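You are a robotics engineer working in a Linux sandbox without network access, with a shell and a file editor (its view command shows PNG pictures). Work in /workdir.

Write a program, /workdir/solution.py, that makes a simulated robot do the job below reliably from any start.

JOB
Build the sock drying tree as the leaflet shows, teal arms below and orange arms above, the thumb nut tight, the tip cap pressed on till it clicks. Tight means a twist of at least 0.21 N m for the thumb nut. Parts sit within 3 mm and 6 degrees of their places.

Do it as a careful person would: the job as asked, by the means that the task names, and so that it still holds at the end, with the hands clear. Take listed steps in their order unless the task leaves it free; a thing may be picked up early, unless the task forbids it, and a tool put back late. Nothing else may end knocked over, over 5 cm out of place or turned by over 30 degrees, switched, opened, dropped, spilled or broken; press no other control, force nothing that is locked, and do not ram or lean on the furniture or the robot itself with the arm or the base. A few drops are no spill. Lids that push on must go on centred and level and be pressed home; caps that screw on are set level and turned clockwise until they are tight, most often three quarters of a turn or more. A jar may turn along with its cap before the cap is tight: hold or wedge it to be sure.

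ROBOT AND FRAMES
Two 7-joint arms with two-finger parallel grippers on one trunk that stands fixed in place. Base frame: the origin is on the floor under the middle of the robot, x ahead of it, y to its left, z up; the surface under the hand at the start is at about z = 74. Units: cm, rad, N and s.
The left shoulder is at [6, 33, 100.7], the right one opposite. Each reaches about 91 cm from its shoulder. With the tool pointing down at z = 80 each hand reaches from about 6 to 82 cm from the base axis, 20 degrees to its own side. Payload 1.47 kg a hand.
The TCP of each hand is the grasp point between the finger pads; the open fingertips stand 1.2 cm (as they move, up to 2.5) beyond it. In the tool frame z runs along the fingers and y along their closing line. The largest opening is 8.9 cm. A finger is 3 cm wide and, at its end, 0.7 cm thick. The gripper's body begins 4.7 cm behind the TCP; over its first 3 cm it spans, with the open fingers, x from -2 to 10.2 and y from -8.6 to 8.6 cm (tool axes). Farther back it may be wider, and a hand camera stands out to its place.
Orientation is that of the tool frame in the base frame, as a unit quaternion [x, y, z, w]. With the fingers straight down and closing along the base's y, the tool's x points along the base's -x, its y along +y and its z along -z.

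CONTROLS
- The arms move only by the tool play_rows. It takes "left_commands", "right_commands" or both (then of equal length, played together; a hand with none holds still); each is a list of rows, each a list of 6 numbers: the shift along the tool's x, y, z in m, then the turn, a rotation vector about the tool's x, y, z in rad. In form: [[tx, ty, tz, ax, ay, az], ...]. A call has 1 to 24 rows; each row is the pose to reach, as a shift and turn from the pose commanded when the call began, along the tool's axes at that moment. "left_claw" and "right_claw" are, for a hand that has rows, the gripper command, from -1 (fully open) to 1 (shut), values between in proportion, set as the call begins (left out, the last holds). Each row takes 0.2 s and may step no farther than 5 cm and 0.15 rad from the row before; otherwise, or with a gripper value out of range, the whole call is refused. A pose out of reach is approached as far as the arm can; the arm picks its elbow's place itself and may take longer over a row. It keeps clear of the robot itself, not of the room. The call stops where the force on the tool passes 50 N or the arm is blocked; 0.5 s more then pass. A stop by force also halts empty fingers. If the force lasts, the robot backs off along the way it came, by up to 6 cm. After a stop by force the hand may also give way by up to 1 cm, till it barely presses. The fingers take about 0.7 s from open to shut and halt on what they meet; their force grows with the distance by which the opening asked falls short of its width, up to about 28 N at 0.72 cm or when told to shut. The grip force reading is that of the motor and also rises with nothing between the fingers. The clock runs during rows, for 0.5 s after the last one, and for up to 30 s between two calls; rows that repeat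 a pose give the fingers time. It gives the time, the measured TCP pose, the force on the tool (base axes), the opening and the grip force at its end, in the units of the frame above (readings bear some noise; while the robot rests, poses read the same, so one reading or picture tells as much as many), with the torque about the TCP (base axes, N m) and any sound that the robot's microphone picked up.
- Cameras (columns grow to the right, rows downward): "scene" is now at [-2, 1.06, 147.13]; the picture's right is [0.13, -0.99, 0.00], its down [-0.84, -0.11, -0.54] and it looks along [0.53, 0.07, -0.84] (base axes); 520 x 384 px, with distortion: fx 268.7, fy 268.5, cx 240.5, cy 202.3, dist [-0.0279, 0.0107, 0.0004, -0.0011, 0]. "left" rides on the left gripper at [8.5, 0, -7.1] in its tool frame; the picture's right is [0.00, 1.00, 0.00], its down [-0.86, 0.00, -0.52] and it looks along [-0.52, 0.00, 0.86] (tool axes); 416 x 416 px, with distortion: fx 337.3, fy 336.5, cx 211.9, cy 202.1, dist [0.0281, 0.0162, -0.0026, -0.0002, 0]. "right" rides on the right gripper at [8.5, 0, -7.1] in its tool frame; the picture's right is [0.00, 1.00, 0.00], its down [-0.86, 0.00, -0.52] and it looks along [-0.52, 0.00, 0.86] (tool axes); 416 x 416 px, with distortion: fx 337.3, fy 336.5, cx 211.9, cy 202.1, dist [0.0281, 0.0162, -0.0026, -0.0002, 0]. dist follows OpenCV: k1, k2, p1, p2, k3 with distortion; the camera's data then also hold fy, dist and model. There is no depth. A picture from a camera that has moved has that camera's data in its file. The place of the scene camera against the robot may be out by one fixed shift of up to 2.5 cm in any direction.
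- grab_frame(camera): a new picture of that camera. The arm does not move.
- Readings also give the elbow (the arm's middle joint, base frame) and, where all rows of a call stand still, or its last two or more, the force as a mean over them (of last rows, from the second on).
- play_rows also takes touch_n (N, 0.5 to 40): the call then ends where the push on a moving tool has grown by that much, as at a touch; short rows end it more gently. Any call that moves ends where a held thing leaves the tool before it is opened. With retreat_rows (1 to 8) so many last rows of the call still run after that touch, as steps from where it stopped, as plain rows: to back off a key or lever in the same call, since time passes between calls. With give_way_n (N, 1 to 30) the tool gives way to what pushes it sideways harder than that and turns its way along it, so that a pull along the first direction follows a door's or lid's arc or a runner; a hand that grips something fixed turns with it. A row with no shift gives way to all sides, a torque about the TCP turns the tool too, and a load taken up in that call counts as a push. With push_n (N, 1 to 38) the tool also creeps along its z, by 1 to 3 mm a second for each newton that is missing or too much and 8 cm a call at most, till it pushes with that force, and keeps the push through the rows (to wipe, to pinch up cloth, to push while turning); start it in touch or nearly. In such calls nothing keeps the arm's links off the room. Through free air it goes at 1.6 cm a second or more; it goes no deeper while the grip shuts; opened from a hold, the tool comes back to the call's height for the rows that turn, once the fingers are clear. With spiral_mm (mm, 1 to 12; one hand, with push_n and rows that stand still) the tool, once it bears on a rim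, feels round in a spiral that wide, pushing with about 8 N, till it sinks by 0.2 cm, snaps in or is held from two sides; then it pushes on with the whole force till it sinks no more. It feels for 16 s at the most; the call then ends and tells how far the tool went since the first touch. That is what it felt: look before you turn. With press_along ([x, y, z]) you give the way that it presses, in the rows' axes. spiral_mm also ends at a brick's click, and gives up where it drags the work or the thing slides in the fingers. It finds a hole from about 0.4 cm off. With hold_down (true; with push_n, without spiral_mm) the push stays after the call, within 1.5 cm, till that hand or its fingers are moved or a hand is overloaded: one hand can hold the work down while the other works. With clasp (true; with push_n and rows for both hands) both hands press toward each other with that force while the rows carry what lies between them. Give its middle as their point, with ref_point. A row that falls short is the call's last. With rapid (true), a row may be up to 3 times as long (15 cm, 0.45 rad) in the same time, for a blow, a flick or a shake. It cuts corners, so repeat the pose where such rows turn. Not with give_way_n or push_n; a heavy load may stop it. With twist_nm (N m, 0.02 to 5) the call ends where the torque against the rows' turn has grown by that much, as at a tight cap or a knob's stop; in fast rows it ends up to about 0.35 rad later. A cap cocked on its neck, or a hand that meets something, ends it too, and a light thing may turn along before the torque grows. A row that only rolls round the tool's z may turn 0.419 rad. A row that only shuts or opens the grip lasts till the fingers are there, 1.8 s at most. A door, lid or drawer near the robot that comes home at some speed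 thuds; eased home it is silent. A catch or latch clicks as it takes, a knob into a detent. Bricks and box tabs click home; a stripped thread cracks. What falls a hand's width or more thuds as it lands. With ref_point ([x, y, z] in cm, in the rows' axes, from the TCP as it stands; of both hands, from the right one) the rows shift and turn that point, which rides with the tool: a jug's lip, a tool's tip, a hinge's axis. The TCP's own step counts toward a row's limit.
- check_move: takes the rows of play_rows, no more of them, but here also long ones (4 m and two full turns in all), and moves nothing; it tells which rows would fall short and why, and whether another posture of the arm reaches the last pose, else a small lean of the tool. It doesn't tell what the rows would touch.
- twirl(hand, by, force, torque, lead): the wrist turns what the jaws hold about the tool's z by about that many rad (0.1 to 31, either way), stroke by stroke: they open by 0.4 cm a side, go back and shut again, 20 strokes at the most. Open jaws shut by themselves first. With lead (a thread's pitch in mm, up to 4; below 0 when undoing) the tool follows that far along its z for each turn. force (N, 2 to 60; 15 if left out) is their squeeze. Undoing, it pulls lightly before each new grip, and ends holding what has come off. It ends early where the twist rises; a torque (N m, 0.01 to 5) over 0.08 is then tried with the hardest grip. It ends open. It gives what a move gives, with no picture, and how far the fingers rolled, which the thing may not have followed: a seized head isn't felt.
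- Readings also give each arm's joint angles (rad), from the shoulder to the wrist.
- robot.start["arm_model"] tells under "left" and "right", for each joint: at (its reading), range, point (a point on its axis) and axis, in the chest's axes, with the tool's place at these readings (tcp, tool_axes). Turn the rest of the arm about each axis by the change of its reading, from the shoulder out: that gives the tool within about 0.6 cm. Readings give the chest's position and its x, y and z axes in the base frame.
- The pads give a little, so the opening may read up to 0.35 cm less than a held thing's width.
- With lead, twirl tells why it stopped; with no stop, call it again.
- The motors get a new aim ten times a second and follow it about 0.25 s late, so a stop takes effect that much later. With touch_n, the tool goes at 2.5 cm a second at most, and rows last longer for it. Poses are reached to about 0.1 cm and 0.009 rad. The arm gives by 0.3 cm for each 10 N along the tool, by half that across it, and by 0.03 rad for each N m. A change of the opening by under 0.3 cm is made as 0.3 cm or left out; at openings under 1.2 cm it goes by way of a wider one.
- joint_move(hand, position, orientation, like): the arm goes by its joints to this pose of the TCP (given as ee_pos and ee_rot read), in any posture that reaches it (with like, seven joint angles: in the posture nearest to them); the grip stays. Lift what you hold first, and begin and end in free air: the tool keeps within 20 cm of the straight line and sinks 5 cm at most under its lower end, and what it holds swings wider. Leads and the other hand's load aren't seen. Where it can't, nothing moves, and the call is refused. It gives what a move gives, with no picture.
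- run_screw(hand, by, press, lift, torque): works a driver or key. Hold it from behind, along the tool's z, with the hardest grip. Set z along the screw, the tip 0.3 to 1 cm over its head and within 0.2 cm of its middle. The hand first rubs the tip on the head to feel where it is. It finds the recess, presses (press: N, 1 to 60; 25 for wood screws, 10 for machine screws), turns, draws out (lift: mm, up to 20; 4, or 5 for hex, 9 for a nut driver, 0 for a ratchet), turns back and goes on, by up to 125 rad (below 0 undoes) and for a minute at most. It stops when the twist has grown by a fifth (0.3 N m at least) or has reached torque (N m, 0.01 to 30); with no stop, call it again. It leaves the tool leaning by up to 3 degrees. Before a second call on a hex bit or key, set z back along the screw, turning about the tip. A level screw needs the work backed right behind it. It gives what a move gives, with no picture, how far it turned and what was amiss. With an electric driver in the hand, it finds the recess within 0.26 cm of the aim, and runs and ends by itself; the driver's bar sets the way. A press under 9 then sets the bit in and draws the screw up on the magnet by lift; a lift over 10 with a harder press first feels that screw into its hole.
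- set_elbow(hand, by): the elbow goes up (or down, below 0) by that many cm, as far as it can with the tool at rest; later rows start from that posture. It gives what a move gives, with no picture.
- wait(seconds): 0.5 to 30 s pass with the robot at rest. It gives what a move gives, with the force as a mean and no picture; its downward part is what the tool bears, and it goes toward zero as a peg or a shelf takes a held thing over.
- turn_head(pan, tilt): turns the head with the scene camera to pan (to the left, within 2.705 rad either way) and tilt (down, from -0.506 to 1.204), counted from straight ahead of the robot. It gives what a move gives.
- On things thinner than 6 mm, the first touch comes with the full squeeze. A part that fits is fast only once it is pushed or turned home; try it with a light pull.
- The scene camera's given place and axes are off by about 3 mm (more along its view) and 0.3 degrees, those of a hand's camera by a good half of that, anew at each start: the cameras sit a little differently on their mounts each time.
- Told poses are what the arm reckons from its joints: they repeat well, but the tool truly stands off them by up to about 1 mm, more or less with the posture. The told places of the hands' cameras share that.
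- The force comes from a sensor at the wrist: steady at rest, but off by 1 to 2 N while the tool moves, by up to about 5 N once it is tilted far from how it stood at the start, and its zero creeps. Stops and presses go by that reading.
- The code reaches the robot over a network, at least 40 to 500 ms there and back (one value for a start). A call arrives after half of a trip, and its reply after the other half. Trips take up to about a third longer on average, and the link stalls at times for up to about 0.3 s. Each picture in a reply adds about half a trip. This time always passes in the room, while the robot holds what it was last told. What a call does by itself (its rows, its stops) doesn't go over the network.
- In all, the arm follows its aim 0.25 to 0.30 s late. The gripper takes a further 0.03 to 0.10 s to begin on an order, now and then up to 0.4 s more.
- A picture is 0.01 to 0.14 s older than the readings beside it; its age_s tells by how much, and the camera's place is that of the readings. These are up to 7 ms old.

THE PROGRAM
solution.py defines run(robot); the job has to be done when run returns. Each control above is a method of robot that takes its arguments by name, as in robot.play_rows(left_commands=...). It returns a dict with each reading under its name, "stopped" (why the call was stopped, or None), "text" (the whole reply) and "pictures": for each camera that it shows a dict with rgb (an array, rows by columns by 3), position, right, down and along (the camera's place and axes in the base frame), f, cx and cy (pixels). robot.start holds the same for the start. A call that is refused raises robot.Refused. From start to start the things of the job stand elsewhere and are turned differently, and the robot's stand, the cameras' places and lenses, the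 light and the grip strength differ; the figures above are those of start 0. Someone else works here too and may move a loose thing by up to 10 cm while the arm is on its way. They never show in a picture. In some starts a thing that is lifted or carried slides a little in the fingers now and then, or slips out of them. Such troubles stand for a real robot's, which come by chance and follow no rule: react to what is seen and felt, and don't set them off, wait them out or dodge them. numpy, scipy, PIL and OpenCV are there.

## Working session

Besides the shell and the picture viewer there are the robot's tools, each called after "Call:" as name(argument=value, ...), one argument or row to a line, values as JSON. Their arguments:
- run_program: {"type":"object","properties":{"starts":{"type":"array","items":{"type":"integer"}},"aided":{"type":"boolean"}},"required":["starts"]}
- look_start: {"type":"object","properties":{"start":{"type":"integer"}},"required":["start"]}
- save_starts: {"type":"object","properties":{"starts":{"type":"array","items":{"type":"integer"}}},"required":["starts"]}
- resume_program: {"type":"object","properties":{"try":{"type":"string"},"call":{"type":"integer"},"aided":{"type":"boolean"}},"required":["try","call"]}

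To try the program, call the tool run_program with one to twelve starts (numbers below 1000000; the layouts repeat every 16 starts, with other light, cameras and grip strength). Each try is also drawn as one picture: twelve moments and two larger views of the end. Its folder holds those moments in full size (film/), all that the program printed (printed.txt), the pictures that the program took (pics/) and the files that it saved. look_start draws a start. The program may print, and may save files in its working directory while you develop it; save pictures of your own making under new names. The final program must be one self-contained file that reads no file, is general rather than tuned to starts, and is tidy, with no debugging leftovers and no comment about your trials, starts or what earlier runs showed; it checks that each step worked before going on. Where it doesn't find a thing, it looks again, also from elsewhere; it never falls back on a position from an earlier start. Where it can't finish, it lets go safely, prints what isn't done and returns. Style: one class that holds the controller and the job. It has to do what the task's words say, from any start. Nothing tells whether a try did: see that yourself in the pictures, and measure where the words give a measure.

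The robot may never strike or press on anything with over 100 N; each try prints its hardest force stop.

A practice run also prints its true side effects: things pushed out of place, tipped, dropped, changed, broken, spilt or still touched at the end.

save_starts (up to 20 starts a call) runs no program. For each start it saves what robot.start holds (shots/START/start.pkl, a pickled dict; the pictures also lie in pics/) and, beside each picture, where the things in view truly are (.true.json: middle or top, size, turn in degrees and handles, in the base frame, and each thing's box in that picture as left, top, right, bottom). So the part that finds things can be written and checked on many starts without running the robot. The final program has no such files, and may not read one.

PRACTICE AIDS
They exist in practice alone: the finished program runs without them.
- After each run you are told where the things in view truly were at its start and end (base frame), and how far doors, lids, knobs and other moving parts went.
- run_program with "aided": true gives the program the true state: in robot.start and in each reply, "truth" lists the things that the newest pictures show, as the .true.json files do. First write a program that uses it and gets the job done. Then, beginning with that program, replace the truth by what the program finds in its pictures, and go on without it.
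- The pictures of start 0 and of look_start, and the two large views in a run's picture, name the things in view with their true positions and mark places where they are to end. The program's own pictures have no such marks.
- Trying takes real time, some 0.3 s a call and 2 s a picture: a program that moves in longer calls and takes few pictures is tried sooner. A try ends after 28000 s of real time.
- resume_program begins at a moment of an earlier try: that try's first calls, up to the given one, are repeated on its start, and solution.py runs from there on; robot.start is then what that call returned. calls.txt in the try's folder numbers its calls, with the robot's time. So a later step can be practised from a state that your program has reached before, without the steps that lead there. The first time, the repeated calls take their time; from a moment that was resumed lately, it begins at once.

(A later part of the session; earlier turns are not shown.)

```bash
cd /workdir && cat src/c_motion.py src/d_setup.py
```

```text
class SockTree:
    """The controller of both arms and the job that they do."""

    def __init__(self, robot):
        self.robot = robot
        self.reply = robot.start
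        self.model = robot.start["arm_model"]
        self.chest = pose(robot.start["chest position"], np.array(robot.start["chest axes"]).T)
        self.aim = {hand: self.tool(hand) for hand in SIDE}
        self.mount = {hand: inverse(self.tool(hand)) @ make_view(robot.start["pictures"][hand]).told for hand in SIDE}
        self.mount_error = {hand: np.eye(4) for hand in SIDE}
        self.held = {hand: None for hand in SIDE}
        self.white = {}
        self.ground = [block([-80, -120, 60], [150, 120, BOARD_TOP + POLE_TOP + 0.5])]
        self.room = [s for hand in SIDE for s in placed([drum(9, -40, 11)], self.chest @ pose(self.model[hand]["point"][0]))]
        self.room += placed([drum(8, -40, 55)], self.chest @ pose(-X * 5))
        self.leaflet = []
        self.board = self.stand = None
        self.parts = [Record(name=name, shape=SHAPES[name], pose=None, seen=False, fitted=False, misses=[]) for name in STEPS]
        self.clicks, self.twist_borne = 0, 0.0
        self.random = np.random.default_rng(0)

    # ---------------------------------------------------------------- readings

    def tool(self, hand):
        return pose(self.reply[hand + "_ee_pos"], Rotation.from_quat(self.reply[hand + "_ee_rot"]).as_matrix())

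    def joints(self, hand):
        return np.array(self.reply[hand + "_joint angles"])

    def gap(self, hand):
        return self.reply[hand + "_finger_gap"]

    def force(self, hand):
        return np.array(self.reply[hand + "_contact_force"])

    # -------------------------------------------------------------- kinematics

    def forward(self, hand, joints):
        """The tool's pose at these joint angles, and a point and the axis of each joint."""
        model, t, points, axes = self.model[hand], self.chest, [], []
        for point, axis, change in zip(np.array(model["point"]), np.array(model["axis"]), joints - model["at"]):
            points.append(apply(t, point))
            axes.append(t[:3, :3] @ axis)
            rotation = cv2.Rodrigues(axis * change)[0]
            t = t @ pose(point - rotation @ point, rotation)
        return t @ pose(model["tcp"], np.array(model["tool_axes"]).T), np.array(points), np.array(axes)

    def solve(self, hand, goal, joints):
        """The joint angles for the goal that are come to from these, or None if it is out of reach."""
        ends = np.array(self.model[hand]["range"]).T
        low, high = ends + [[0.12], [-0.12]]
        low[3], high[3] = 0.55, 2.7
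        low, high, joints = np.where(joints < low, ends[0] - 0.02, low), np.where(joints > high, ends[1] + 0.02, high), joints.copy()
        for _ in range(40):
            t, points, axes = self.forward(hand, joints)
            error = (step_between(t, goal).reshape(2, 3) @ t[:3, :3].T).ravel() / [30, 30, 30, 1, 1, 1]
            if np.linalg.norm(error) < 0.003:
                joints[6] = (joints[6] + math.pi) % (2 * math.pi) - math.pi
                return joints if low[6] < joints[6] < high[6] else None
            jacobian = np.vstack([np.cross(axes, t[:3, 3] - points).T / 30, axes.T])
            roll = error[3:] @ axes[6]
            if abs(roll) > 0.5:
                joints[6] += roll
                continue
            change = jacobian.T @ np.linalg.solve(jacobian @ jacobian.T + 0.002 * np.eye(6), error)
            joints += change / max(1, np.abs(change).max() / 0.25)
            joints[:6] = joints[:6].clip(low[:6], high[:6])
        return None

    def easy_posture(self, hand, goal):
        """The joint angles for the goal with the elbow up."""
        model = self.model[hand]
        x, y, _ = apply(inverse(self.chest) @ goal, [0, 0, -24.7]) - model["point"][0]
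        return self.solve(hand, goal, np.array([math.atan2(y, max(x, 10)) * model["axis"][0][2], -0.2, 0, 2.0, 0, 1.35, -2.5]))

    def arm_balls(self, hand, joints):
        tool, points, _ = self.forward(hand, joints)
        chain = [points[3], points[5], apply(tool, [0, 0, -24.7]), apply(tool, [0, 0, -17])]
        links = [[*(a + (b - a) * f), 5.0] for a, b in zip(chain, chain[1:]) for f in np.linspace(0, 1, 7)]
        return np.array([[*points[3], 11.0], *links])

    # ---------------------------------------------------------------- planning

    def things(self, *without):
        """The solids of the stand, the leaflet and the parts, wherever they are."""
        solids = ([] if self.stand is None else placed(STAND.solids, self.stand)) + self.leaflet
        for part in self.parts:
            if part.pose is not None and not any(part is other for other in without):
                solids += placed(part.shape.solids, part.pose)
        return solids

    def screens(self, part):
        """All that may hide the part in a picture or be taken for it. The tray's floor is taken only for grey and white."""
        return self.things(part)[0 if part.shape.colour in ("grey", "white") else 1:]

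    def world(self, hand, *without):
        """All that this hand must keep clear of."""
        other, part = OTHER[hand], self.held[OTHER[hand]]
        load = [] if part is None or part.pose is not None else placed(part.shape.solids, part.grip)
        points = self.forward(other, self.joints(other))[1]
        links = [rod(points[1] - Z * 27, points[1], 10), rod(points[1], points[3], 10), rod(points[3], points[5], 8)]
        return stack(self.ground + self.room + self.things(*without) + links + placed(hand_solids(self.gap(other)) + load, self.aim[other]))

    def load_balls(self, hand):
        """The hand and what it holds, in the tool frame."""
        balls, part = hand_balls(self.gap(hand)), self.held[hand]
        return balls if part is None else np.vstack([balls, moved(part.shape.balls, part.grip)])

    def sweep(self, hand, start, end):
        """The tool's poses on the way between two postures, close enough for one row each."""
        count = 1
        while True:
            poses = [self.forward(hand, q)[0] for q in np.linspace(start, end, count + 1)]
            worst = max(max(distance / 3.5, angle / 7.2) for distance, angle in map(apart, poses, poses[1:]))
            if worst <= 1:
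                return poses[1:]
            count = math.ceil(count * worst)

    def detours(self, hand, start, goal):
        """Lists of poses to go by, the simplest first."""
        shoulder = self.forward(hand, self.joints(hand))[1][0]

        def over(t, z, inward):
            position = t[:3, 3] + unit((shoulder - t[:3, 3]) * [1, 1, 0]) * inward
            return pose([*position[:2], max(z, position[2])], t[:3, :3])

        yield []
        for z, inward in itertools.product((92, 100, 106, 112), (0, 8)):
            yield from ([over(start, z, inward)], [over(goal, z, inward)], [over(start, z, inward), over(goal, z, inward)])
        for back in (6, 12):
            near = [t @ pose(-Z * back) for t in (start, goal)]
            yield [near[0], *(over(t, 108, 0) for t in near), near[1]]
        for _ in range(60):
            near = [pose(self.random.uniform([-8, -8, 0], [8, 8, 8])) @ t @ pose(-Z * self.random.uniform(0, 8)) for t in (start, goal)]
            high = [over(t, self.random.uniform(100, 116), self.random.uniform(0, 15)) for t in near]
            yield [near[0], *high, near[1]]

    def routes(self, hand, goal):
        """Lists of poses that lead the hand and its load to the goal through free air."""
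        world, load, start = self.world(hand), self.load_balls(hand), self.aim[hand]
        ends = [(t[:3, 3], clearance(moved(load, t), world)) for t in (start, goal)]
        if ends[1][1] < 0.2 or self.solve(hand, goal, self.joints(hand)) is None and self.easy_posture(hand, goal) is None:
            return

        def free(t):
            margin = min(1.5, *(gap - 0.3 + 0.15 * np.linalg.norm(t[:3, 3] - end) for end, gap in ends))
            return clearance(moved(load, t), world) > margin

        for stops in self.detours(hand, start, goal):
            joints, path = self.joints(hand), []
            for stop in [*stops, goal]:
                target = self.solve(hand, stop, joints)
                if target is None:
                    break
                poses = self.sweep(hand, joints, target)
                if not all(map(free, poses)):
                    break
                joints, path = target, path + poses + [stop]
            else:
                if self.arm_follows(hand, path, world):
                    yield path

    def route(self, hand, goal):
        """The simplest route on which the robot itself finds that the arm gets through, or None."""
        for path in itertools.islice(self.routes(hand, goal), 6):
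            steps = [step_between(self.aim[hand], t) for t in path[::-math.ceil(len(path) / 24)][::-1]]
            try:
                if "short" not in self.robot.check_move(**{hand + "_commands": as_rows(steps)})["text"]:
                    return path
            except self.robot.Refused:
                pass
            self.note("out of reach", at=goal[:3, 3])
        return None

    def arm_follows(self, hand, path, world):
        """Tells whether the arm stays clear in the postures that it drifts to when it follows the path pose by pose."""
        joints = self.joints(hand)
        least = min(0, clearance(self.arm_balls(hand, joints), world) - 0.3)
        for t in path:
            joints = self.solve(hand, t, joints)
            if joints is None or clearance(self.arm_balls(hand, joints), world) < least:
                return False
        return True

    # ------------------------------------------------------------------ motion

    def send(self, hand, steps, gap=None, **options):
        """Plays steps from the hand's aim as one call; tells whether the tool got to the last one."""
        call = {hand + "_commands": as_rows(steps), **options}
        if gap is not None:
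            call[hand + "_claw"] = float(np.clip(1 - 2 * gap / WIDEST, -1, 1))
        self.reply = self.robot.play_rows(**call)
        self.clicks += sum(line.startswith("heard") and ("snap" in line or "click" in line) for line in self.reply["text"].splitlines())
        goal = self.aim[hand] @ step_pose(steps[-1])
        distance, angle = apart(self.tool(hand), goal)
        in_step = not self.reply["stopped"] and "push_n" not in options and distance < 0.17 and angle < 1
        self.aim[hand] = goal if in_step else self.tool(hand)
        return not self.reply["stopped"] and distance < 0.4 and angle < 2

    def play(self, hand, poses, gap=None, **options):
        """Moves the tool through the poses; tells whether it got to the last one."""
        return all(self.send(hand, [step_between(self.aim[hand], t) for t in poses[first:first + 22]], gap, **options)
                   for first in range(0, len(poses), 22))

    def roll(self, hand, angle, pitch=0.0, **options):
        """Turns the tool about its own axis, along a thread of this pitch."""
        count = max(1, math.ceil(abs(angle) / 0.4))
        return self.send(hand, [[0, 0, pitch * a / (2 * math.pi), 0, 0, a] for a in np.linspace(0, angle, count + 1)[1:]], **options)

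    def trim(self, hand, goal):
        """Goes to the goal, and makes up for what the readings say is missing."""
        if not self.line(hand, goal):
            return False
        error = goal[:3, 3] - self.tool(hand)[:3, 3]
        return np.abs(error[:2]).max() < 0.055 or self.shift(hand, error)

    def line(self, hand, goal, pace=3.0, **options):
        return self.play(hand, straight(self.aim[hand], goal, pace), **options)

    def shift(self, hand, offset, pace=3.0, **options):
        return self.line(hand, pose(offset) @ self.aim[hand], pace, **options)

    def set_gap(self, hand, gap):
        if abs(self.gap(hand) - gap) > 0.3 or gap == 0:
            self.play(hand, [self.aim[hand]] * 3, gap)

    def travel(self, hand, goal):
        """Takes the hand to the goal on a checked path; tells whether it got there."""
        for _ in range(3):
            path = self.route(hand, goal)
            if path is None and self.relax(hand):
                path = self.route(hand, goal)
            if path is None:
                return False
            if self.play(hand, path):
                return True
            if self.reply["stopped"]:
                return False
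        return False

    def relax(self, hand):
        """Brings the elbow back to its easy place if there is room for it; tells whether it did."""
        t = self.aim[hand]
        posture = self.easy_posture(hand, t)
        if posture is None or not 0.2 < np.abs(posture - self.joints(hand)).max() < 3:
            return False
        world, load = self.world(hand), self.load_balls(hand)
        least = min(2, clearance(self.arm_balls(hand, self.joints(hand)), world) - 0.3)
        for q in np.linspace(self.joints(hand), posture, 12):
            if clearance(moved(load, self.forward(hand, q)[0]), world) < 2 or clearance(self.arm_balls(hand, q), world) < least:
                return False
        try:
            self.reply = self.robot.joint_move(hand=hand, position=t[:3, 3].tolist(), like=posture.tolist(),
                                               orientation=Rotation.from_matrix(t[:3, :3]).as_quat().tolist())
        except self.robot.Refused:
            return False
        return True

    def park(self, hand):
        home = pose([40, SIDE[hand] * 42, 112], turn(Z, SIDE[hand] * 60) @ DOWN)
        if apart(self.aim[hand], home)[0] > 1 and self.travel(hand, home):
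            self.relax(hand)

    # ----------------------------------------------------------------- looking

    def look(self, camera):
        """A picture, which knows where the fingers and what they hold are in the way."""
        view = make_view(self.robot.grab_frame(camera=camera)["pictures"][camera])
        if camera in SIDE:
            view.hand, view.tool = camera, view.told @ inverse(self.mount[camera])
            view.frame = view.told @ self.mount_error[camera]
            view.fingers = placed([block(np.subtract(low, 0.08), np.add(high, 0.08)) for low, high in finger_boxes(self.gap(camera))], view.tool)
            if self.held[camera] is not None:
                view.load = placed(self.held[camera].shape.solids, view.tool @ self.held[camera].grip)
            if camera in self.white:
                sort_colours(view, self.white[camera])
        return view

    def viewpoint(self, hand, target, distance, heading, slant, aside=8.0):
        """The tool pose at which the camera sees the target from this heading, slanting from straight down."""
        sight = turn(Z, heading) @ turn(Y, -slant)
        camera = pose(target + sight @ Z * distance, sight @ turn(Y, -aside) @ np.array([Y, X, -Z]).T)
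        return camera @ inverse(self.mount[hand])

    def view_of(self, hand, target, distance, heading, slant):
        """A picture of the target from about this heading, or None if the hand can't get there."""
        for nearer, swing in itertools.product((1, 0.85, 1.25), (0, 25, -25, 50, -50, 90, -90, 135, -135, 180)):
            if self.travel(hand, self.viewpoint(hand, target, distance * nearer, heading + swing, slant)):
                return self.look(hand)
        return None

    def find_stand(self):
        """Clears the view and finds the foot with the scene camera."""
        for hand in SIDE:
            self.shift(hand, Z * max(1, 110 - self.aim[hand][2, 3]))
        for hand in SIDE:
            self.park(hand)
        for pan, tilt in ((0, 1.0), (0.3, 0.9), (-0.3, 0.9)):
            self.reply = self.robot.turn_head(pan=pan, tilt=tilt)
            foot = find_foot(self.look("scene"))
            if foot is not None:
                return pose(foot)
        raise RuntimeError("the foot of the tree was not found")

    def calibrate(self, hand):
        """Looks at the stand from all round, and so measures both it and the camera's place on the hand."""
        views, top = [], self.stand[:3, 3] + Z * (POLE_TOP - 1.5)
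        for heading, slant, distance in ((0, 20, 24), (40, 45, 22), (90, 20, 17), (130, 5, 20), (180, 12, 17), (270, 20, 17)):
            if self.travel(hand, self.viewpoint(hand, top, distance, SIDE[hand] * heading, slant, 0)):
                views.append(self.look(hand))
        if len(views) < 3:
            raise RuntimeError(f"the {hand} hand could not look at the stand")
        foot = find_foot(views[0])
        guess = fit(views, STAND, self.stand if foot is None else pose(foot), [1, 1, 0.1, 0.1, 0.1, 0.1], (24, 16, 10, 6)).pose
        result = fit(views, STAND, guess, [0.3, 0.3, 0.05, 0.1, 0.1, 0.1], (8, 6, 4, 3, 2, 1.5, 1.5), mount_spread=(0.2, 0.23))
        if result.match < 0.6:
            raise RuntimeError("the stand does not look as it should")
        self.mount_error[hand], self.stand = result.mount, pose(result.pose[:3, 3])
        for view in views:
            view.frame = view.told @ result.mount
        self.white[hand] = tray_white(views, self.stand)
        for view in views:
            sort_colours(view, self.white[hand])
        return views

    def scan(self, hand, spots):
        """Pictures from well above of these spots on the hand's side of the board."""
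        self.park(OTHER[hand])
        self.set_gap(hand, WIDEST)
        views = [self.view_of(hand, apply(self.board, [x, y * SIDE[hand], 0]), 37, heading * SIDE[hand], slant)
                 for x, y, heading, slant in spots]
        return [view for view in views if view is not None]

    def survey(self):
        """Finds the stand, the leaflet and all parts."""
        self.stand = self.find_stand()
        self.ground = placed(board_solids(), self.stand)
        self.room += placed(WALLS, self.stand)
        self.leaflet = placed([block([0, -40, 0], [10, 40, 32])], self.stand @ pose([17, 0, -1.2], turn(Y, 30)))
        views = []
        for hand in SIDE:
            self.park(OTHER[hand])
            views += self.calibrate(hand)
            self.board = self.stand
            self.ground = placed(board_solids(), self.board)
            views += self.scan(hand, OUTER_SPOTS)
        self.leaflet = placed(LEAFLET.solids, find_leaflet(views, self.board[:3, 3], placed(STAND.solids, self.stand)))
        self.locate_lost(views)

    def look_again(self):
        """Looks over the whole table, each time from other places, for the parts that are lost."""
        views = []
        for hand in SIDE:
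            views += self.scan(hand, np.array(INNER_SPOTS + OUTER_SPOTS) + self.random.uniform(-1, 1, 4) * [2, 2, 20, 6])
        self.review(views)
        self.locate_lost(views)

    def loose(self):
        return [part for part in self.parts if not part.fitted and not any(part is other for other in self.held.values())]

    def review(self, views):
        """Gives up the place of each loose part that the views should show there but don't."""
        for part in self.loose():
            if part.pose is not None:
                images = [evidence(view, part.shape.colour, self.screens(part) + self.ground[2:]) for view in views]
                filled, seen, _ = coverage(views, images, part.shape, part.pose)
                if seen > 2 and filled < 0.4:
                    self.note("review", name=part.name, filled=filled, seen=seen)
                    part.pose = None

    def locate_lost(self, views):
        order = ["hub", "arm", "disc", "cap", "nut", "spacer"]
        hubs = [part.pose[2, 3] + 0.8 for part in self.fitted() if part.shape.kind == "hub"]
        for part in sorted(self.loose(), key=lambda part: order.index(part.shape.kind)):
            if part.pose is None:
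                self.locate(part, views, self.board[:2, 3], (26, 55))
            for level in hubs:
                if part.pose is None:
                    self.locate(part, views, self.stand[:2, 3], 16, level)
            part.seen = part.pose is not None

    def locate(self, part, views, middle, reach, floor=TABLE_TOP):
        """Searches the views for the part, around a place on the table; tells whether it is there."""
        low, high = np.subtract(middle, reach), np.add(middle, reach)
        found = search(views, part.shape, low, high, floor, self.screens(part), stack(self.ground + self.things(part)))
        part.pose = None if found is None else settled(part.shape, found.pose)
        return found is not None

    def fit_stand(self, views, guess, spread, reaches=(6, 4, 3, 2, 1.5)):
        screens = [solid for part in self.fitted() for solid in placed(part.shape.solids, guess @ inverse(self.stand) @ part.pose)]
        return fit(views, STAND, guess, spread, reaches, screens)

    def move_stand(self, t):
        """Takes the stand, with all that is on it, to be at this place and heading on the board."""
        t = pose([*t[:2, 3], self.stand[2, 3]], turn(Z, math.degrees(math.atan2(t[1, 0], t[0, 0]))))
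        for part in self.fitted():
            part.pose = t @ inverse(self.stand) @ part.pose
        self.stand = t

    def track_stand(self, views):
        """Follows a slight shift of the foot; tells whether the views agree with its place."""
        result = self.fit_stand(views, self.stand, [0.15, 0.15, 0.03, 0.01, 0.01, 0.01], (9, 6, 4, 3, 2, 1.5))
        self.note("stand", match=result.match, count=result.count, shift=result.pose[:3, 3] - self.stand[:3, 3])
        if result.count > 40 and result.match > 0.6:
            self.move_stand(result.pose)
        return result.count <= 40 or result.match > 0.6

    def follow_stand(self, hand):
        """Measures the stand anew after it has been moved. The views are aimed beside it, past what the hand may hold."""
        headings = SIDE[hand] * np.array([20, 120])
        views = [self.view_of(hand, self.stand[:3, 3] + turn(Z, a) @ [0, 6, 14], 34, a, 30) for a in headings]
        views = [view for view in views if view is not None]
        places = [self.stand[:3, 3], *(foot for foot in map(find_foot, views) if foot is not None)]
        rough = [self.fit_stand(views, pose(place, self.stand[:3, :3]), [1, 1, 0.05, 0.05, 0.05, 0.1], (24, 16, 10, 6, 3)) for place in places if views]
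        results = [self.fit_stand(views, start.pose @ spin(Z, a), [0.2, 0.2, 0.03, 0.02, 0.02, 3]) for start in rough for a in range(-36, 37, 12)]
        best = max(results, key=lambda result: result.match - 0.003 * apart(result.pose, self.stand)[1], default=None)
        self.note("follow", match=best and best.match, step=step_between(self.stand, best.pose if best else self.stand))
        if best is not None and best.match > 0.55:
            turned = apart(best.pose, self.stand)[1] > 6
            self.move_stand(best.pose if turned else pose(best.pose[:3, 3], self.stand[:3, :3]))
```

```bash
cd /workdir && cat src/e_job.py
```

```text
    # ---------------------------------------------------------------- grasping

    def fitted(self):
        return [part for part in self.parts if part.fitted]

    def middle(self, part):
        return apply(part.pose, part.shape.solids[0].frame[:3, 3])

    def seats(self, part):
        """The poses in which the part may end in the tree."""
        level = self.stand @ pose(Z * LEVELS[len(self.fitted())])
        if part.shape.kind == "arm":
            sockets = [level @ socket @ pose(-Z * 0.8) for socket in SHAPES[part.shape.colour + " hub"].sockets]
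            return [t for t in sockets if all(np.linalg.norm(t[:3, 3] - other.pose[:3, 3]) > 1 for other in self.fitted())]
        step = 90 if part.shape.kind == "hub" else 15
        return [level @ pose(Z * part.shape.height / 2, turn(Z, a)) for a in range(0, 360, step)]

    def rests(self, part, near):
        """Poses in which the part can stand or lie free on the board, away from the tree; they hover a little."""
        obstacles, found = stack(self.ground[2:] + self.things(part)), []
        for roll in {"arm": (0, 90, -90, 180), "spacer": (0, 90), "cap": (0, 90)}.get(part.shape.kind, (0,)):
            lay, options = spin(X, roll) @ inverse(part.shape.solids[0].frame), []
            balls = moved(part.shape.balls, lay)
            lay = pose(Z * (0.25 - (balls[:, 2] - balls[:, 3]).min())) @ lay
            for x, y, a in itertools.product(range(-12, 11, 2), range(-35, 36, 2), range(0, 360, 45)):
                t = self.board @ pose([x, y, 0], turn(Z, a)) @ lay
                balls = moved(part.shape.balls, t)
                on_board = (np.abs(balls[:, :2] - self.ground[1].frame[:2, 3]) < self.ground[1].half[:2] - 1).all()
                if on_board and np.linalg.norm(balls[:, :2] - self.stand[:2, 3], axis=1).min() > 16:
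                    options.append((0.03 * np.linalg.norm(t[:3, 3] - near) - min(3.5, clearance(balls, obstacles)), t))
            found += [t for _, t in sorted(options, key=lambda option: option[0])[:20]]
        return found

    def on_pole(self, seat):
        return np.linalg.norm(seat[:2, 3] - self.stand[:2, 3]) < 1

    def entry(self, part, seat):
        """The part's pose just over its way in."""
        if self.on_pole(seat):
            return pose([*seat[:2, 3], self.stand[2, 3] + POLE_TOP + part.shape.height / 2 + 0.8], seat[:3, :3])
        return pose(Z * 2.0) @ seat

    def lowest(self, tool, balls, world, travel):
        """How far the tool can go straight down, up to travel, before the hand comes too close to something."""
        for depth in np.arange(0.3, travel + 0.3, 0.3):
            if clearance(moved(balls, pose(-Z * min(depth, travel)) @ tool), world) < 0.3:
                return depth - 0.3
        return travel

    def way_in(self, hand, part, grasp, seats, world):
        """The cost of the seat that is easiest to fill with this grasp and that seat, or None."""
        balls, options = hand_balls(grasp.width + 1.0), []
        for seat in seats:
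            entry = self.entry(part, seat)
            tool, needed = entry @ grasp.tool, min(entry[2, 3] - seat[2, 3], POLE_TOP - SHOULDER + 1.8)
            room = clearance(moved(balls, tool), world)
            if room > 0.6:
                room = min(clearance(moved(balls, pose(-Z * depth) @ tool), world) for depth in np.linspace(0, needed, 8))
            if room < 0.3 or self.lowest(tool, balls, world, needed) < needed:
                continue
            posture = self.easy_posture(hand, tool)
            if posture is not None and self.solve(hand, pose(Z * 2) @ tool, posture) is not None:
                if clearance(self.arm_balls(hand, posture), world) > 1:
                    options.append((strain(posture) + 2 * max(0, 1.1 - room), seat))
        return min(options, key=lambda option: option[0], default=None)

    def plan(self, part, seats, rough=False):
        """The best hand, grasp and seat for the part as it lies, or None. Rough grasps only serve to move it aside."""
        hands = sorted(SIDE, key=lambda hand: -SIDE[hand] * part.pose[1, 3])
        flips = [np.eye(4)] if part.shape.kind in ("arm", "cap") else [np.eye(4), spin(X, 180)]
        world, obstacles = stack(self.ground + self.room + self.things(part)), stack(self.ground[2:] + self.things(part))
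        body = stack(placed(part.shape.solids[:1], part.pose))
        options = []
        for flip, grasp in itertools.product(flips, grasps(part.shape)):
            tool = part.pose @ flip @ grasp.tool
            if tool[2, 2] < -0.2 and (rough or not grasp.rough):
                cost = grasp.cost + 3 * (1 + tool[2, 2]) + sum(np.abs(tool - miss).max() < 0.6 for miss in part.misses)
                options += [(cost + 1.5 * k, hand, flip, grasp, tool) for k, hand in enumerate(hands)]
        best = None
        for cost, hand, flip, grasp, tool in sorted(options, key=lambda option: option[0]):
            if best is not None and cost > best.cost:
                break
            if clearance(moved(hand_balls(grasp.width), tool), world) < 0.1 or clearance(moved(hand_balls(grasp.width + 0.6), tool), body) < 0.1:
                continue
            for spare in (1.8, 1.0):
                balls = hand_balls(grasp.width + spare)
                if min(clearance(moved(balls, tool @ pose(-Z * back)), world) for back in (0, 1, 2, 3.5, 5)) > 0.1:
                    break
            else:
                continue
            room = min(clearance(moved(balls, tool @ pose(-Z * back)), obstacles) for back in (0, 1, 2))
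            cost += 2 * max(0, 1 - room) + 8 * max(0, 0.35 - room) + 1.8 - spare
            posture = self.easy_posture(hand, tool)
            if best is not None and cost > best.cost or posture is None or self.easy_posture(hand, tool @ pose(-Z * 5)) is None:
                continue
            if clearance(self.arm_balls(hand, posture), world) < 1:
                continue
            way = self.way_in(hand, part, grasp, seats, world)
            if way is not None and (best is None or cost + way[0] + strain(posture) < best.cost + 0.3):
                best = Record(cost=cost + way[0] + strain(posture) - 0.3, hand=hand, flip=flip, grasp=grasp,
                              gap=grasp.width + spare, seat=way[1])
        return best

    def close_views(self, middle, across, swing):
        """Two pictures of a place from close by, by the nearer hand if it can; the first looks along the heading across, if given."""
        views = []
        for hand in sorted(SIDE, key=lambda hand: -SIDE[hand] * middle[1]):
            heading = SIDE[hand] * 110
            if across is not None:
                heading = min(across, across + 180, key=lambda a: abs((a - SIDE[hand] * 60 + 180) % 360 - 180))
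            for angle, slant in ((swing, 35), (swing + SIDE[hand] * 110, 22))[len(views):]:
                self.park(OTHER[hand])
                self.set_gap(hand, WIDEST)
                views += filter(None, [self.view_of(hand, middle, 22, heading + angle, slant)])
        return views

    def inspect(self, part, again=True):
        """Looks at the part from close by and from several sides; gives the views if it is still about there."""
        middle, views = self.middle(part), []
        across = math.degrees(math.atan2(part.pose[1, 0], part.pose[0, 0])) + 90 if part.shape.kind == "arm" else None
        for swing in (self.random.uniform(-30, 30) if part.misses else 0, self.random.uniform(-80, -40)):
            views += self.close_views(middle, across, swing)
            if views and self.locate(part, views, middle[:2], 12, max(TABLE_TOP, middle[2] - 5.5)):
                break
            self.note("missed", name=part.name, views=len(views))
        else:
            part.pose = None
            return None
        if again and np.linalg.norm(self.middle(part) - middle) > 3:
            self.note("moved", name=part.name, by=self.middle(part) - middle)
            return self.inspect(part, False)
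        self.review(views)
        if any(other.pose is None and other.seen for other in self.loose()):
            self.look_again()
        return views if part.pose is not None else None

    def back_off(self, hand):
        """Draws the open hand straight back until it is well clear."""
        world, balls = self.world(hand), self.load_balls(hand)
        ways = [self.aim[hand] @ pose(-Z * back) for back in range(4, 16, 2)]
        self.line(hand, next((t for t in ways if clearance(moved(balls, t), world) > 1.5), ways[0]), 2.0)

    def close_on(self, hand, tool, plan):
        """Goes in to the tool pose and shuts the fingers; tells whether they hold something of the right width."""
        if self.line(hand, tool, 0.5, touch_n=5):
            self.set_gap(hand, 0)
            if abs(self.gap(hand) - plan.grasp.width) < 0.3:
                return True
            self.note("wrong width", gap=self.gap(hand))
            self.set_gap(hand, plan.gap)
        self.note("close failed", error=step_between(tool, self.tool(hand)))
        self.line(hand, tool @ pose(-Z * 5))
        return False

    def grab(self, part, plan, views):
        """Takes a last look at the part and shuts the hand on it; tells whether it is in the fingers."""
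        hand, grasp, other = plan.hand, plan.grasp, OTHER[plan.hand]
        self.set_gap(hand, plan.gap)
        if not self.travel(hand, part.pose @ grasp.tool @ pose(-Z * 5)):
            return False
        screens, view = self.screens(part) + placed(hand_solids(self.gap(other)), self.aim[other]), self.look(hand)
        check = fit([view], part.shape, part.pose, [0.15, 0.15, 0.15, 2, 2, 2], (10, 7, 5, 3, 2), screens)
        filled, seen, _ = coverage([view], [evidence(view, part.shape.colour, screens)], part.shape, check.pose)
        if check.count > 20 and check.match < 0.4 or seen > 1 and filled < 0.5:
            self.note("not there", match=check.match, count=check.count, filled=filled, seen=seen)
            return False
        part.pose = settled(part.shape, fit([view, *views], part.shape, check.pose, [0.2, 0.2, 0.2, 2, 2, 2], (4, 3, 2, 1.5), screens).pose)
        tool = part.pose @ grasp.tool
        if grasp.rough and (hover := clearance(moved(hand_balls(grasp.width), tool), stack(self.ground[:2]))) < 0.5:
            tool = pose(-Z * hover) @ tool
        return self.close_on(hand, tool, plan)

    def take(self, part, plan):
        self.held[plan.hand], part.grip, part.grasp, part.pose = part, inverse(plan.grasp.tool), plan.grasp, None

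    def pick(self, part, plan, views):
        """Takes the part and lifts it; tells whether the hand now holds it."""
        hand = plan.hand
        part.pose = part.pose @ plan.flip
        part.misses.append(part.pose @ plan.grasp.tool)
        self.note("pick", name=part.name, hand=hand, at=self.middle(part), grasp=plan.grasp.tool[:3, 3], tilt=round(math.degrees(math.acos(-plan.grasp.tool[2, 2]))), cost=plan.cost)
        self.park(OTHER[hand])
        if not self.grab(part, plan, [view for view in views if view.hand == hand]):
            return False
        world, balls = self.world(hand, part), moved(hand_balls(plan.grasp.width), self.aim[hand])
        lift = max(itertools.takewhile(lambda z: clearance(moved(balls, pose(Z * z)), world) > 0.3, np.arange(1, 5, 0.5)), default=0.5)
        if self.on_pole(part.pose):
            lift = self.entry(part, part.pose)[2, 3] - part.pose[2, 3]
        self.take(part, plan)
        self.shift(hand, Z * lift, 1.0)
        return self.holds(hand)

    def holds(self, hand):
        """Tells whether the hand still holds its part; one that has slipped out is expected below the hand."""
        part = self.held[hand]
        if part is not None and self.gap(hand) < 0.4:
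            self.note("dropped", name=part.name, at=self.tool(hand)[:3, 3])
            self.held[hand], part.pose = None, self.tool(hand) @ part.grip
            part.pose[2, 3] = BOARD_TOP + 2
            self.back_off(hand)
        return self.held[hand] is not None

    def let_go(self, hand, seat):
        part = self.held[hand]
        self.set_gap(hand, self.gap(hand) + 1.2)
        self.held[hand], part.pose = None, seat
        self.back_off(hand)

    def check_grip(self, hand):
        """Measures how the part sits in the fingers, between which it may have slid or turned; gives the view."""
        part, view = self.held[hand], self.look(hand)
        view.load, pinch = [], inverse(part.grasp.tool) @ part.grasp.pinch
        spread, about = [0.1, 0.05, 0.15, 0.3, 2, 2 if part.shape.kind == "hub" else 0.2], view.tool @ pinch
        if part.grasp.rough:
            spread = [0.04, 0.04, 0.04, 3, 3, 3]
        result = fit([view], part.shape, view.tool @ part.grip, spread, (8, 6, 4, 3, 2, 1.5), about=about)
        if result.match < 0.65:
            slides = itertools.product((0, -0.35, 0.35, -0.7, 0.7), (0, -0.3, 0.3, 0.6, 0.9, 1.2), (0, -4, 4, -9, 9, -15, 15))
            guesses = [view.tool @ pose([x, 0, z]) @ pinch @ spin(Y, a) @ inverse(pinch) @ part.grip for x, z, a in slides]
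            other = best_fit([view], part.shape, guesses, spread, about=about)
            result = other if other.match > result.match + 0.15 else result
        part.grip, view.load = inverse(view.tool) @ result.pose, placed(part.shape.solids, result.pose)
        self.note("grip", match=result.match, count=result.count, change=step_between(inverse(part.grasp.tool), part.grip))
        return view

    def held_way(self, hand, seats):
        """The one of these seats that is easiest to fill with the part as it is held, or None."""
        part = self.held[hand]
        way = self.way_in(hand, part, Record(tool=inverse(part.grip), width=self.gap(hand)), seats, self.world(hand))
        return None if way is None else way[1]

    def put_down(self, hand):
        """Sets the held part down gently on a free spot or, failing that, on whatever is below it."""
        part = self.held[hand]
        rest = self.held_way(hand, self.rests(part, self.aim[hand][:3, 3]))
        if rest is not None and self.travel(hand, pose(Z * 4) @ rest @ inverse(part.grip)) and self.holds(hand):
            self.check_grip(hand)
            self.line(hand, pose(Z * 4) @ rest @ inverse(part.grip))
        if self.holds(hand):
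            depth = self.lowest(self.aim[hand], self.load_balls(hand), self.world(hand), 45)
            if self.shift(hand, -Z * (depth - 0.3), 1.0, touch_n=5):
                self.shift(hand, -Z * 1.1, 0.15, touch_n=3)
        if self.holds(hand):
            self.let_go(hand, self.tool(hand) @ part.grip)
            self.note("put down", name=part.name, at=self.middle(part))

    def effort(self, hand, tool, world):
        """The cost of holding the tool at this pose in free air, pointing away from the hand's own side."""
        if SIDE[hand] * tool[1, 2] > -0.25 or tool[2, 2] > 0.1 or clearance(moved(hand_balls(5), tool), world) < 3:
            return math.inf
        posture = self.easy_posture(hand, tool)
        if posture is None or self.solve(hand, tool @ pose(-Z * 6), posture) is None or clearance(self.arm_balls(hand, posture), world) < 3:
            return math.inf
        return strain(posture) + tool[2, 2]

    def meeting(self, giver, part):
        """The plan by which the other hand takes over the held arm and fits it, with the arm's pose for that; or None."""
        taker, world = OTHER[giver], stack(self.ground + self.room + self.things())
        holder = stack(placed(hand_solids(self.gap(giver) + 1.2), inverse(part.grip)))
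        clear = (grasp for grasp in sorted(grasps(part.shape), key=lambda grasp: grasp.cost) if not grasp.rough and
                 min(clearance(moved(hand_balls(2.8), grasp.tool @ pose(-Z * back)), holder) for back in (0, 2.5, 5)) > 0.6)
        ways = ((grasp, self.way_in(taker, part, grasp, self.seats(part), world)) for grasp in clear)
        for grasp, (_, seat) in itertools.islice((pair for pair in ways if pair[1] is not None), 4):
            options = []
            for x, y, z, heading, roll in itertools.product((-4, 4), (-24, -17, 0, 17, 24), (14, 22, 31), range(0, 360, 30), range(0, 360, 45)):
                t = self.board @ pose([x, y, z], turn(Z, heading) @ turn(X, roll)) @ inverse(part.shape.solids[0].frame)
                cost = 0.06 * z + self.effort(giver, t @ inverse(part.grip), world)
                if cost < math.inf and clearance(moved(part.shape.balls, t), world) > 3:
                    options.append((cost + self.effort(taker, t @ grasp.tool, world), t))
            cost, t = min(options, key=lambda option: option[0], default=(math.inf, None))
            if cost < math.inf:
                return Record(hand=taker, grasp=grasp, gap=2.8, seat=seat, place=t)
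        return None

    def hand_over(self, giver):
        """Passes the held arm to the other hand, which takes it by its bar; gives that hand's plan, or None."""
        part = self.held[giver]
        plan = self.meeting(giver, part)
        self.note("meeting", at=plan and plan.place[:3, 3], grasp=plan and plan.grasp.tool[:3, 3])
        if plan is None or not self.travel(giver, plan.place @ inverse(part.grip)) or not self.holds(giver):
            return None
        view = self.check_grip(giver)
        part.pose, view.load = view.tool @ part.grip, []
        if not self.grab(part, plan, [view]):
            part.pose = None
            self.park(plan.hand)
            return None
        self.take(part, plan)
        self.set_gap(giver, self.gap(giver) + 1.2)
        self.held[giver] = None
        self.back_off(giver)
        self.park(giver)
        return plan if self.holds(plan.hand) else None

    def set_aside(self, part, views):
        """Moves the part to a free spot on the board; tells whether there was a way to take it."""
        plan = self.plan(part, self.rests(part, self.middle(part)), rough=True)
        if plan is not None and self.pick(part, plan, views):
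            self.put_down(plan.hand)
        return plan is not None

    def fetch(self, part, views):
        """Gets the part into a hand in a way that lets it be fitted, and gives the plan for that.

        If there is no such way yet, it moves the part or its neighbour to where there may be one, and gives None.
        """
        plan = self.plan(part, self.seats(part))
        if plan is not None:
            return plan if self.pick(part, plan, views) else None
        self.note("no plan", name=part.name, at=self.middle(part), axis=part.pose[:3, 2])
        first = self.plan(part, self.rests(part, self.middle(part)), rough=True)
        if first is None:
            part.misses += [np.eye(4)] * 2
            self.make_room(part)
        elif self.pick(part, first, views):
            plan = self.hand_over(first.hand) if part.shape.kind == "arm" else None
            if self.holds(first.hand):
                self.put_down(first.hand)
        return plan
```

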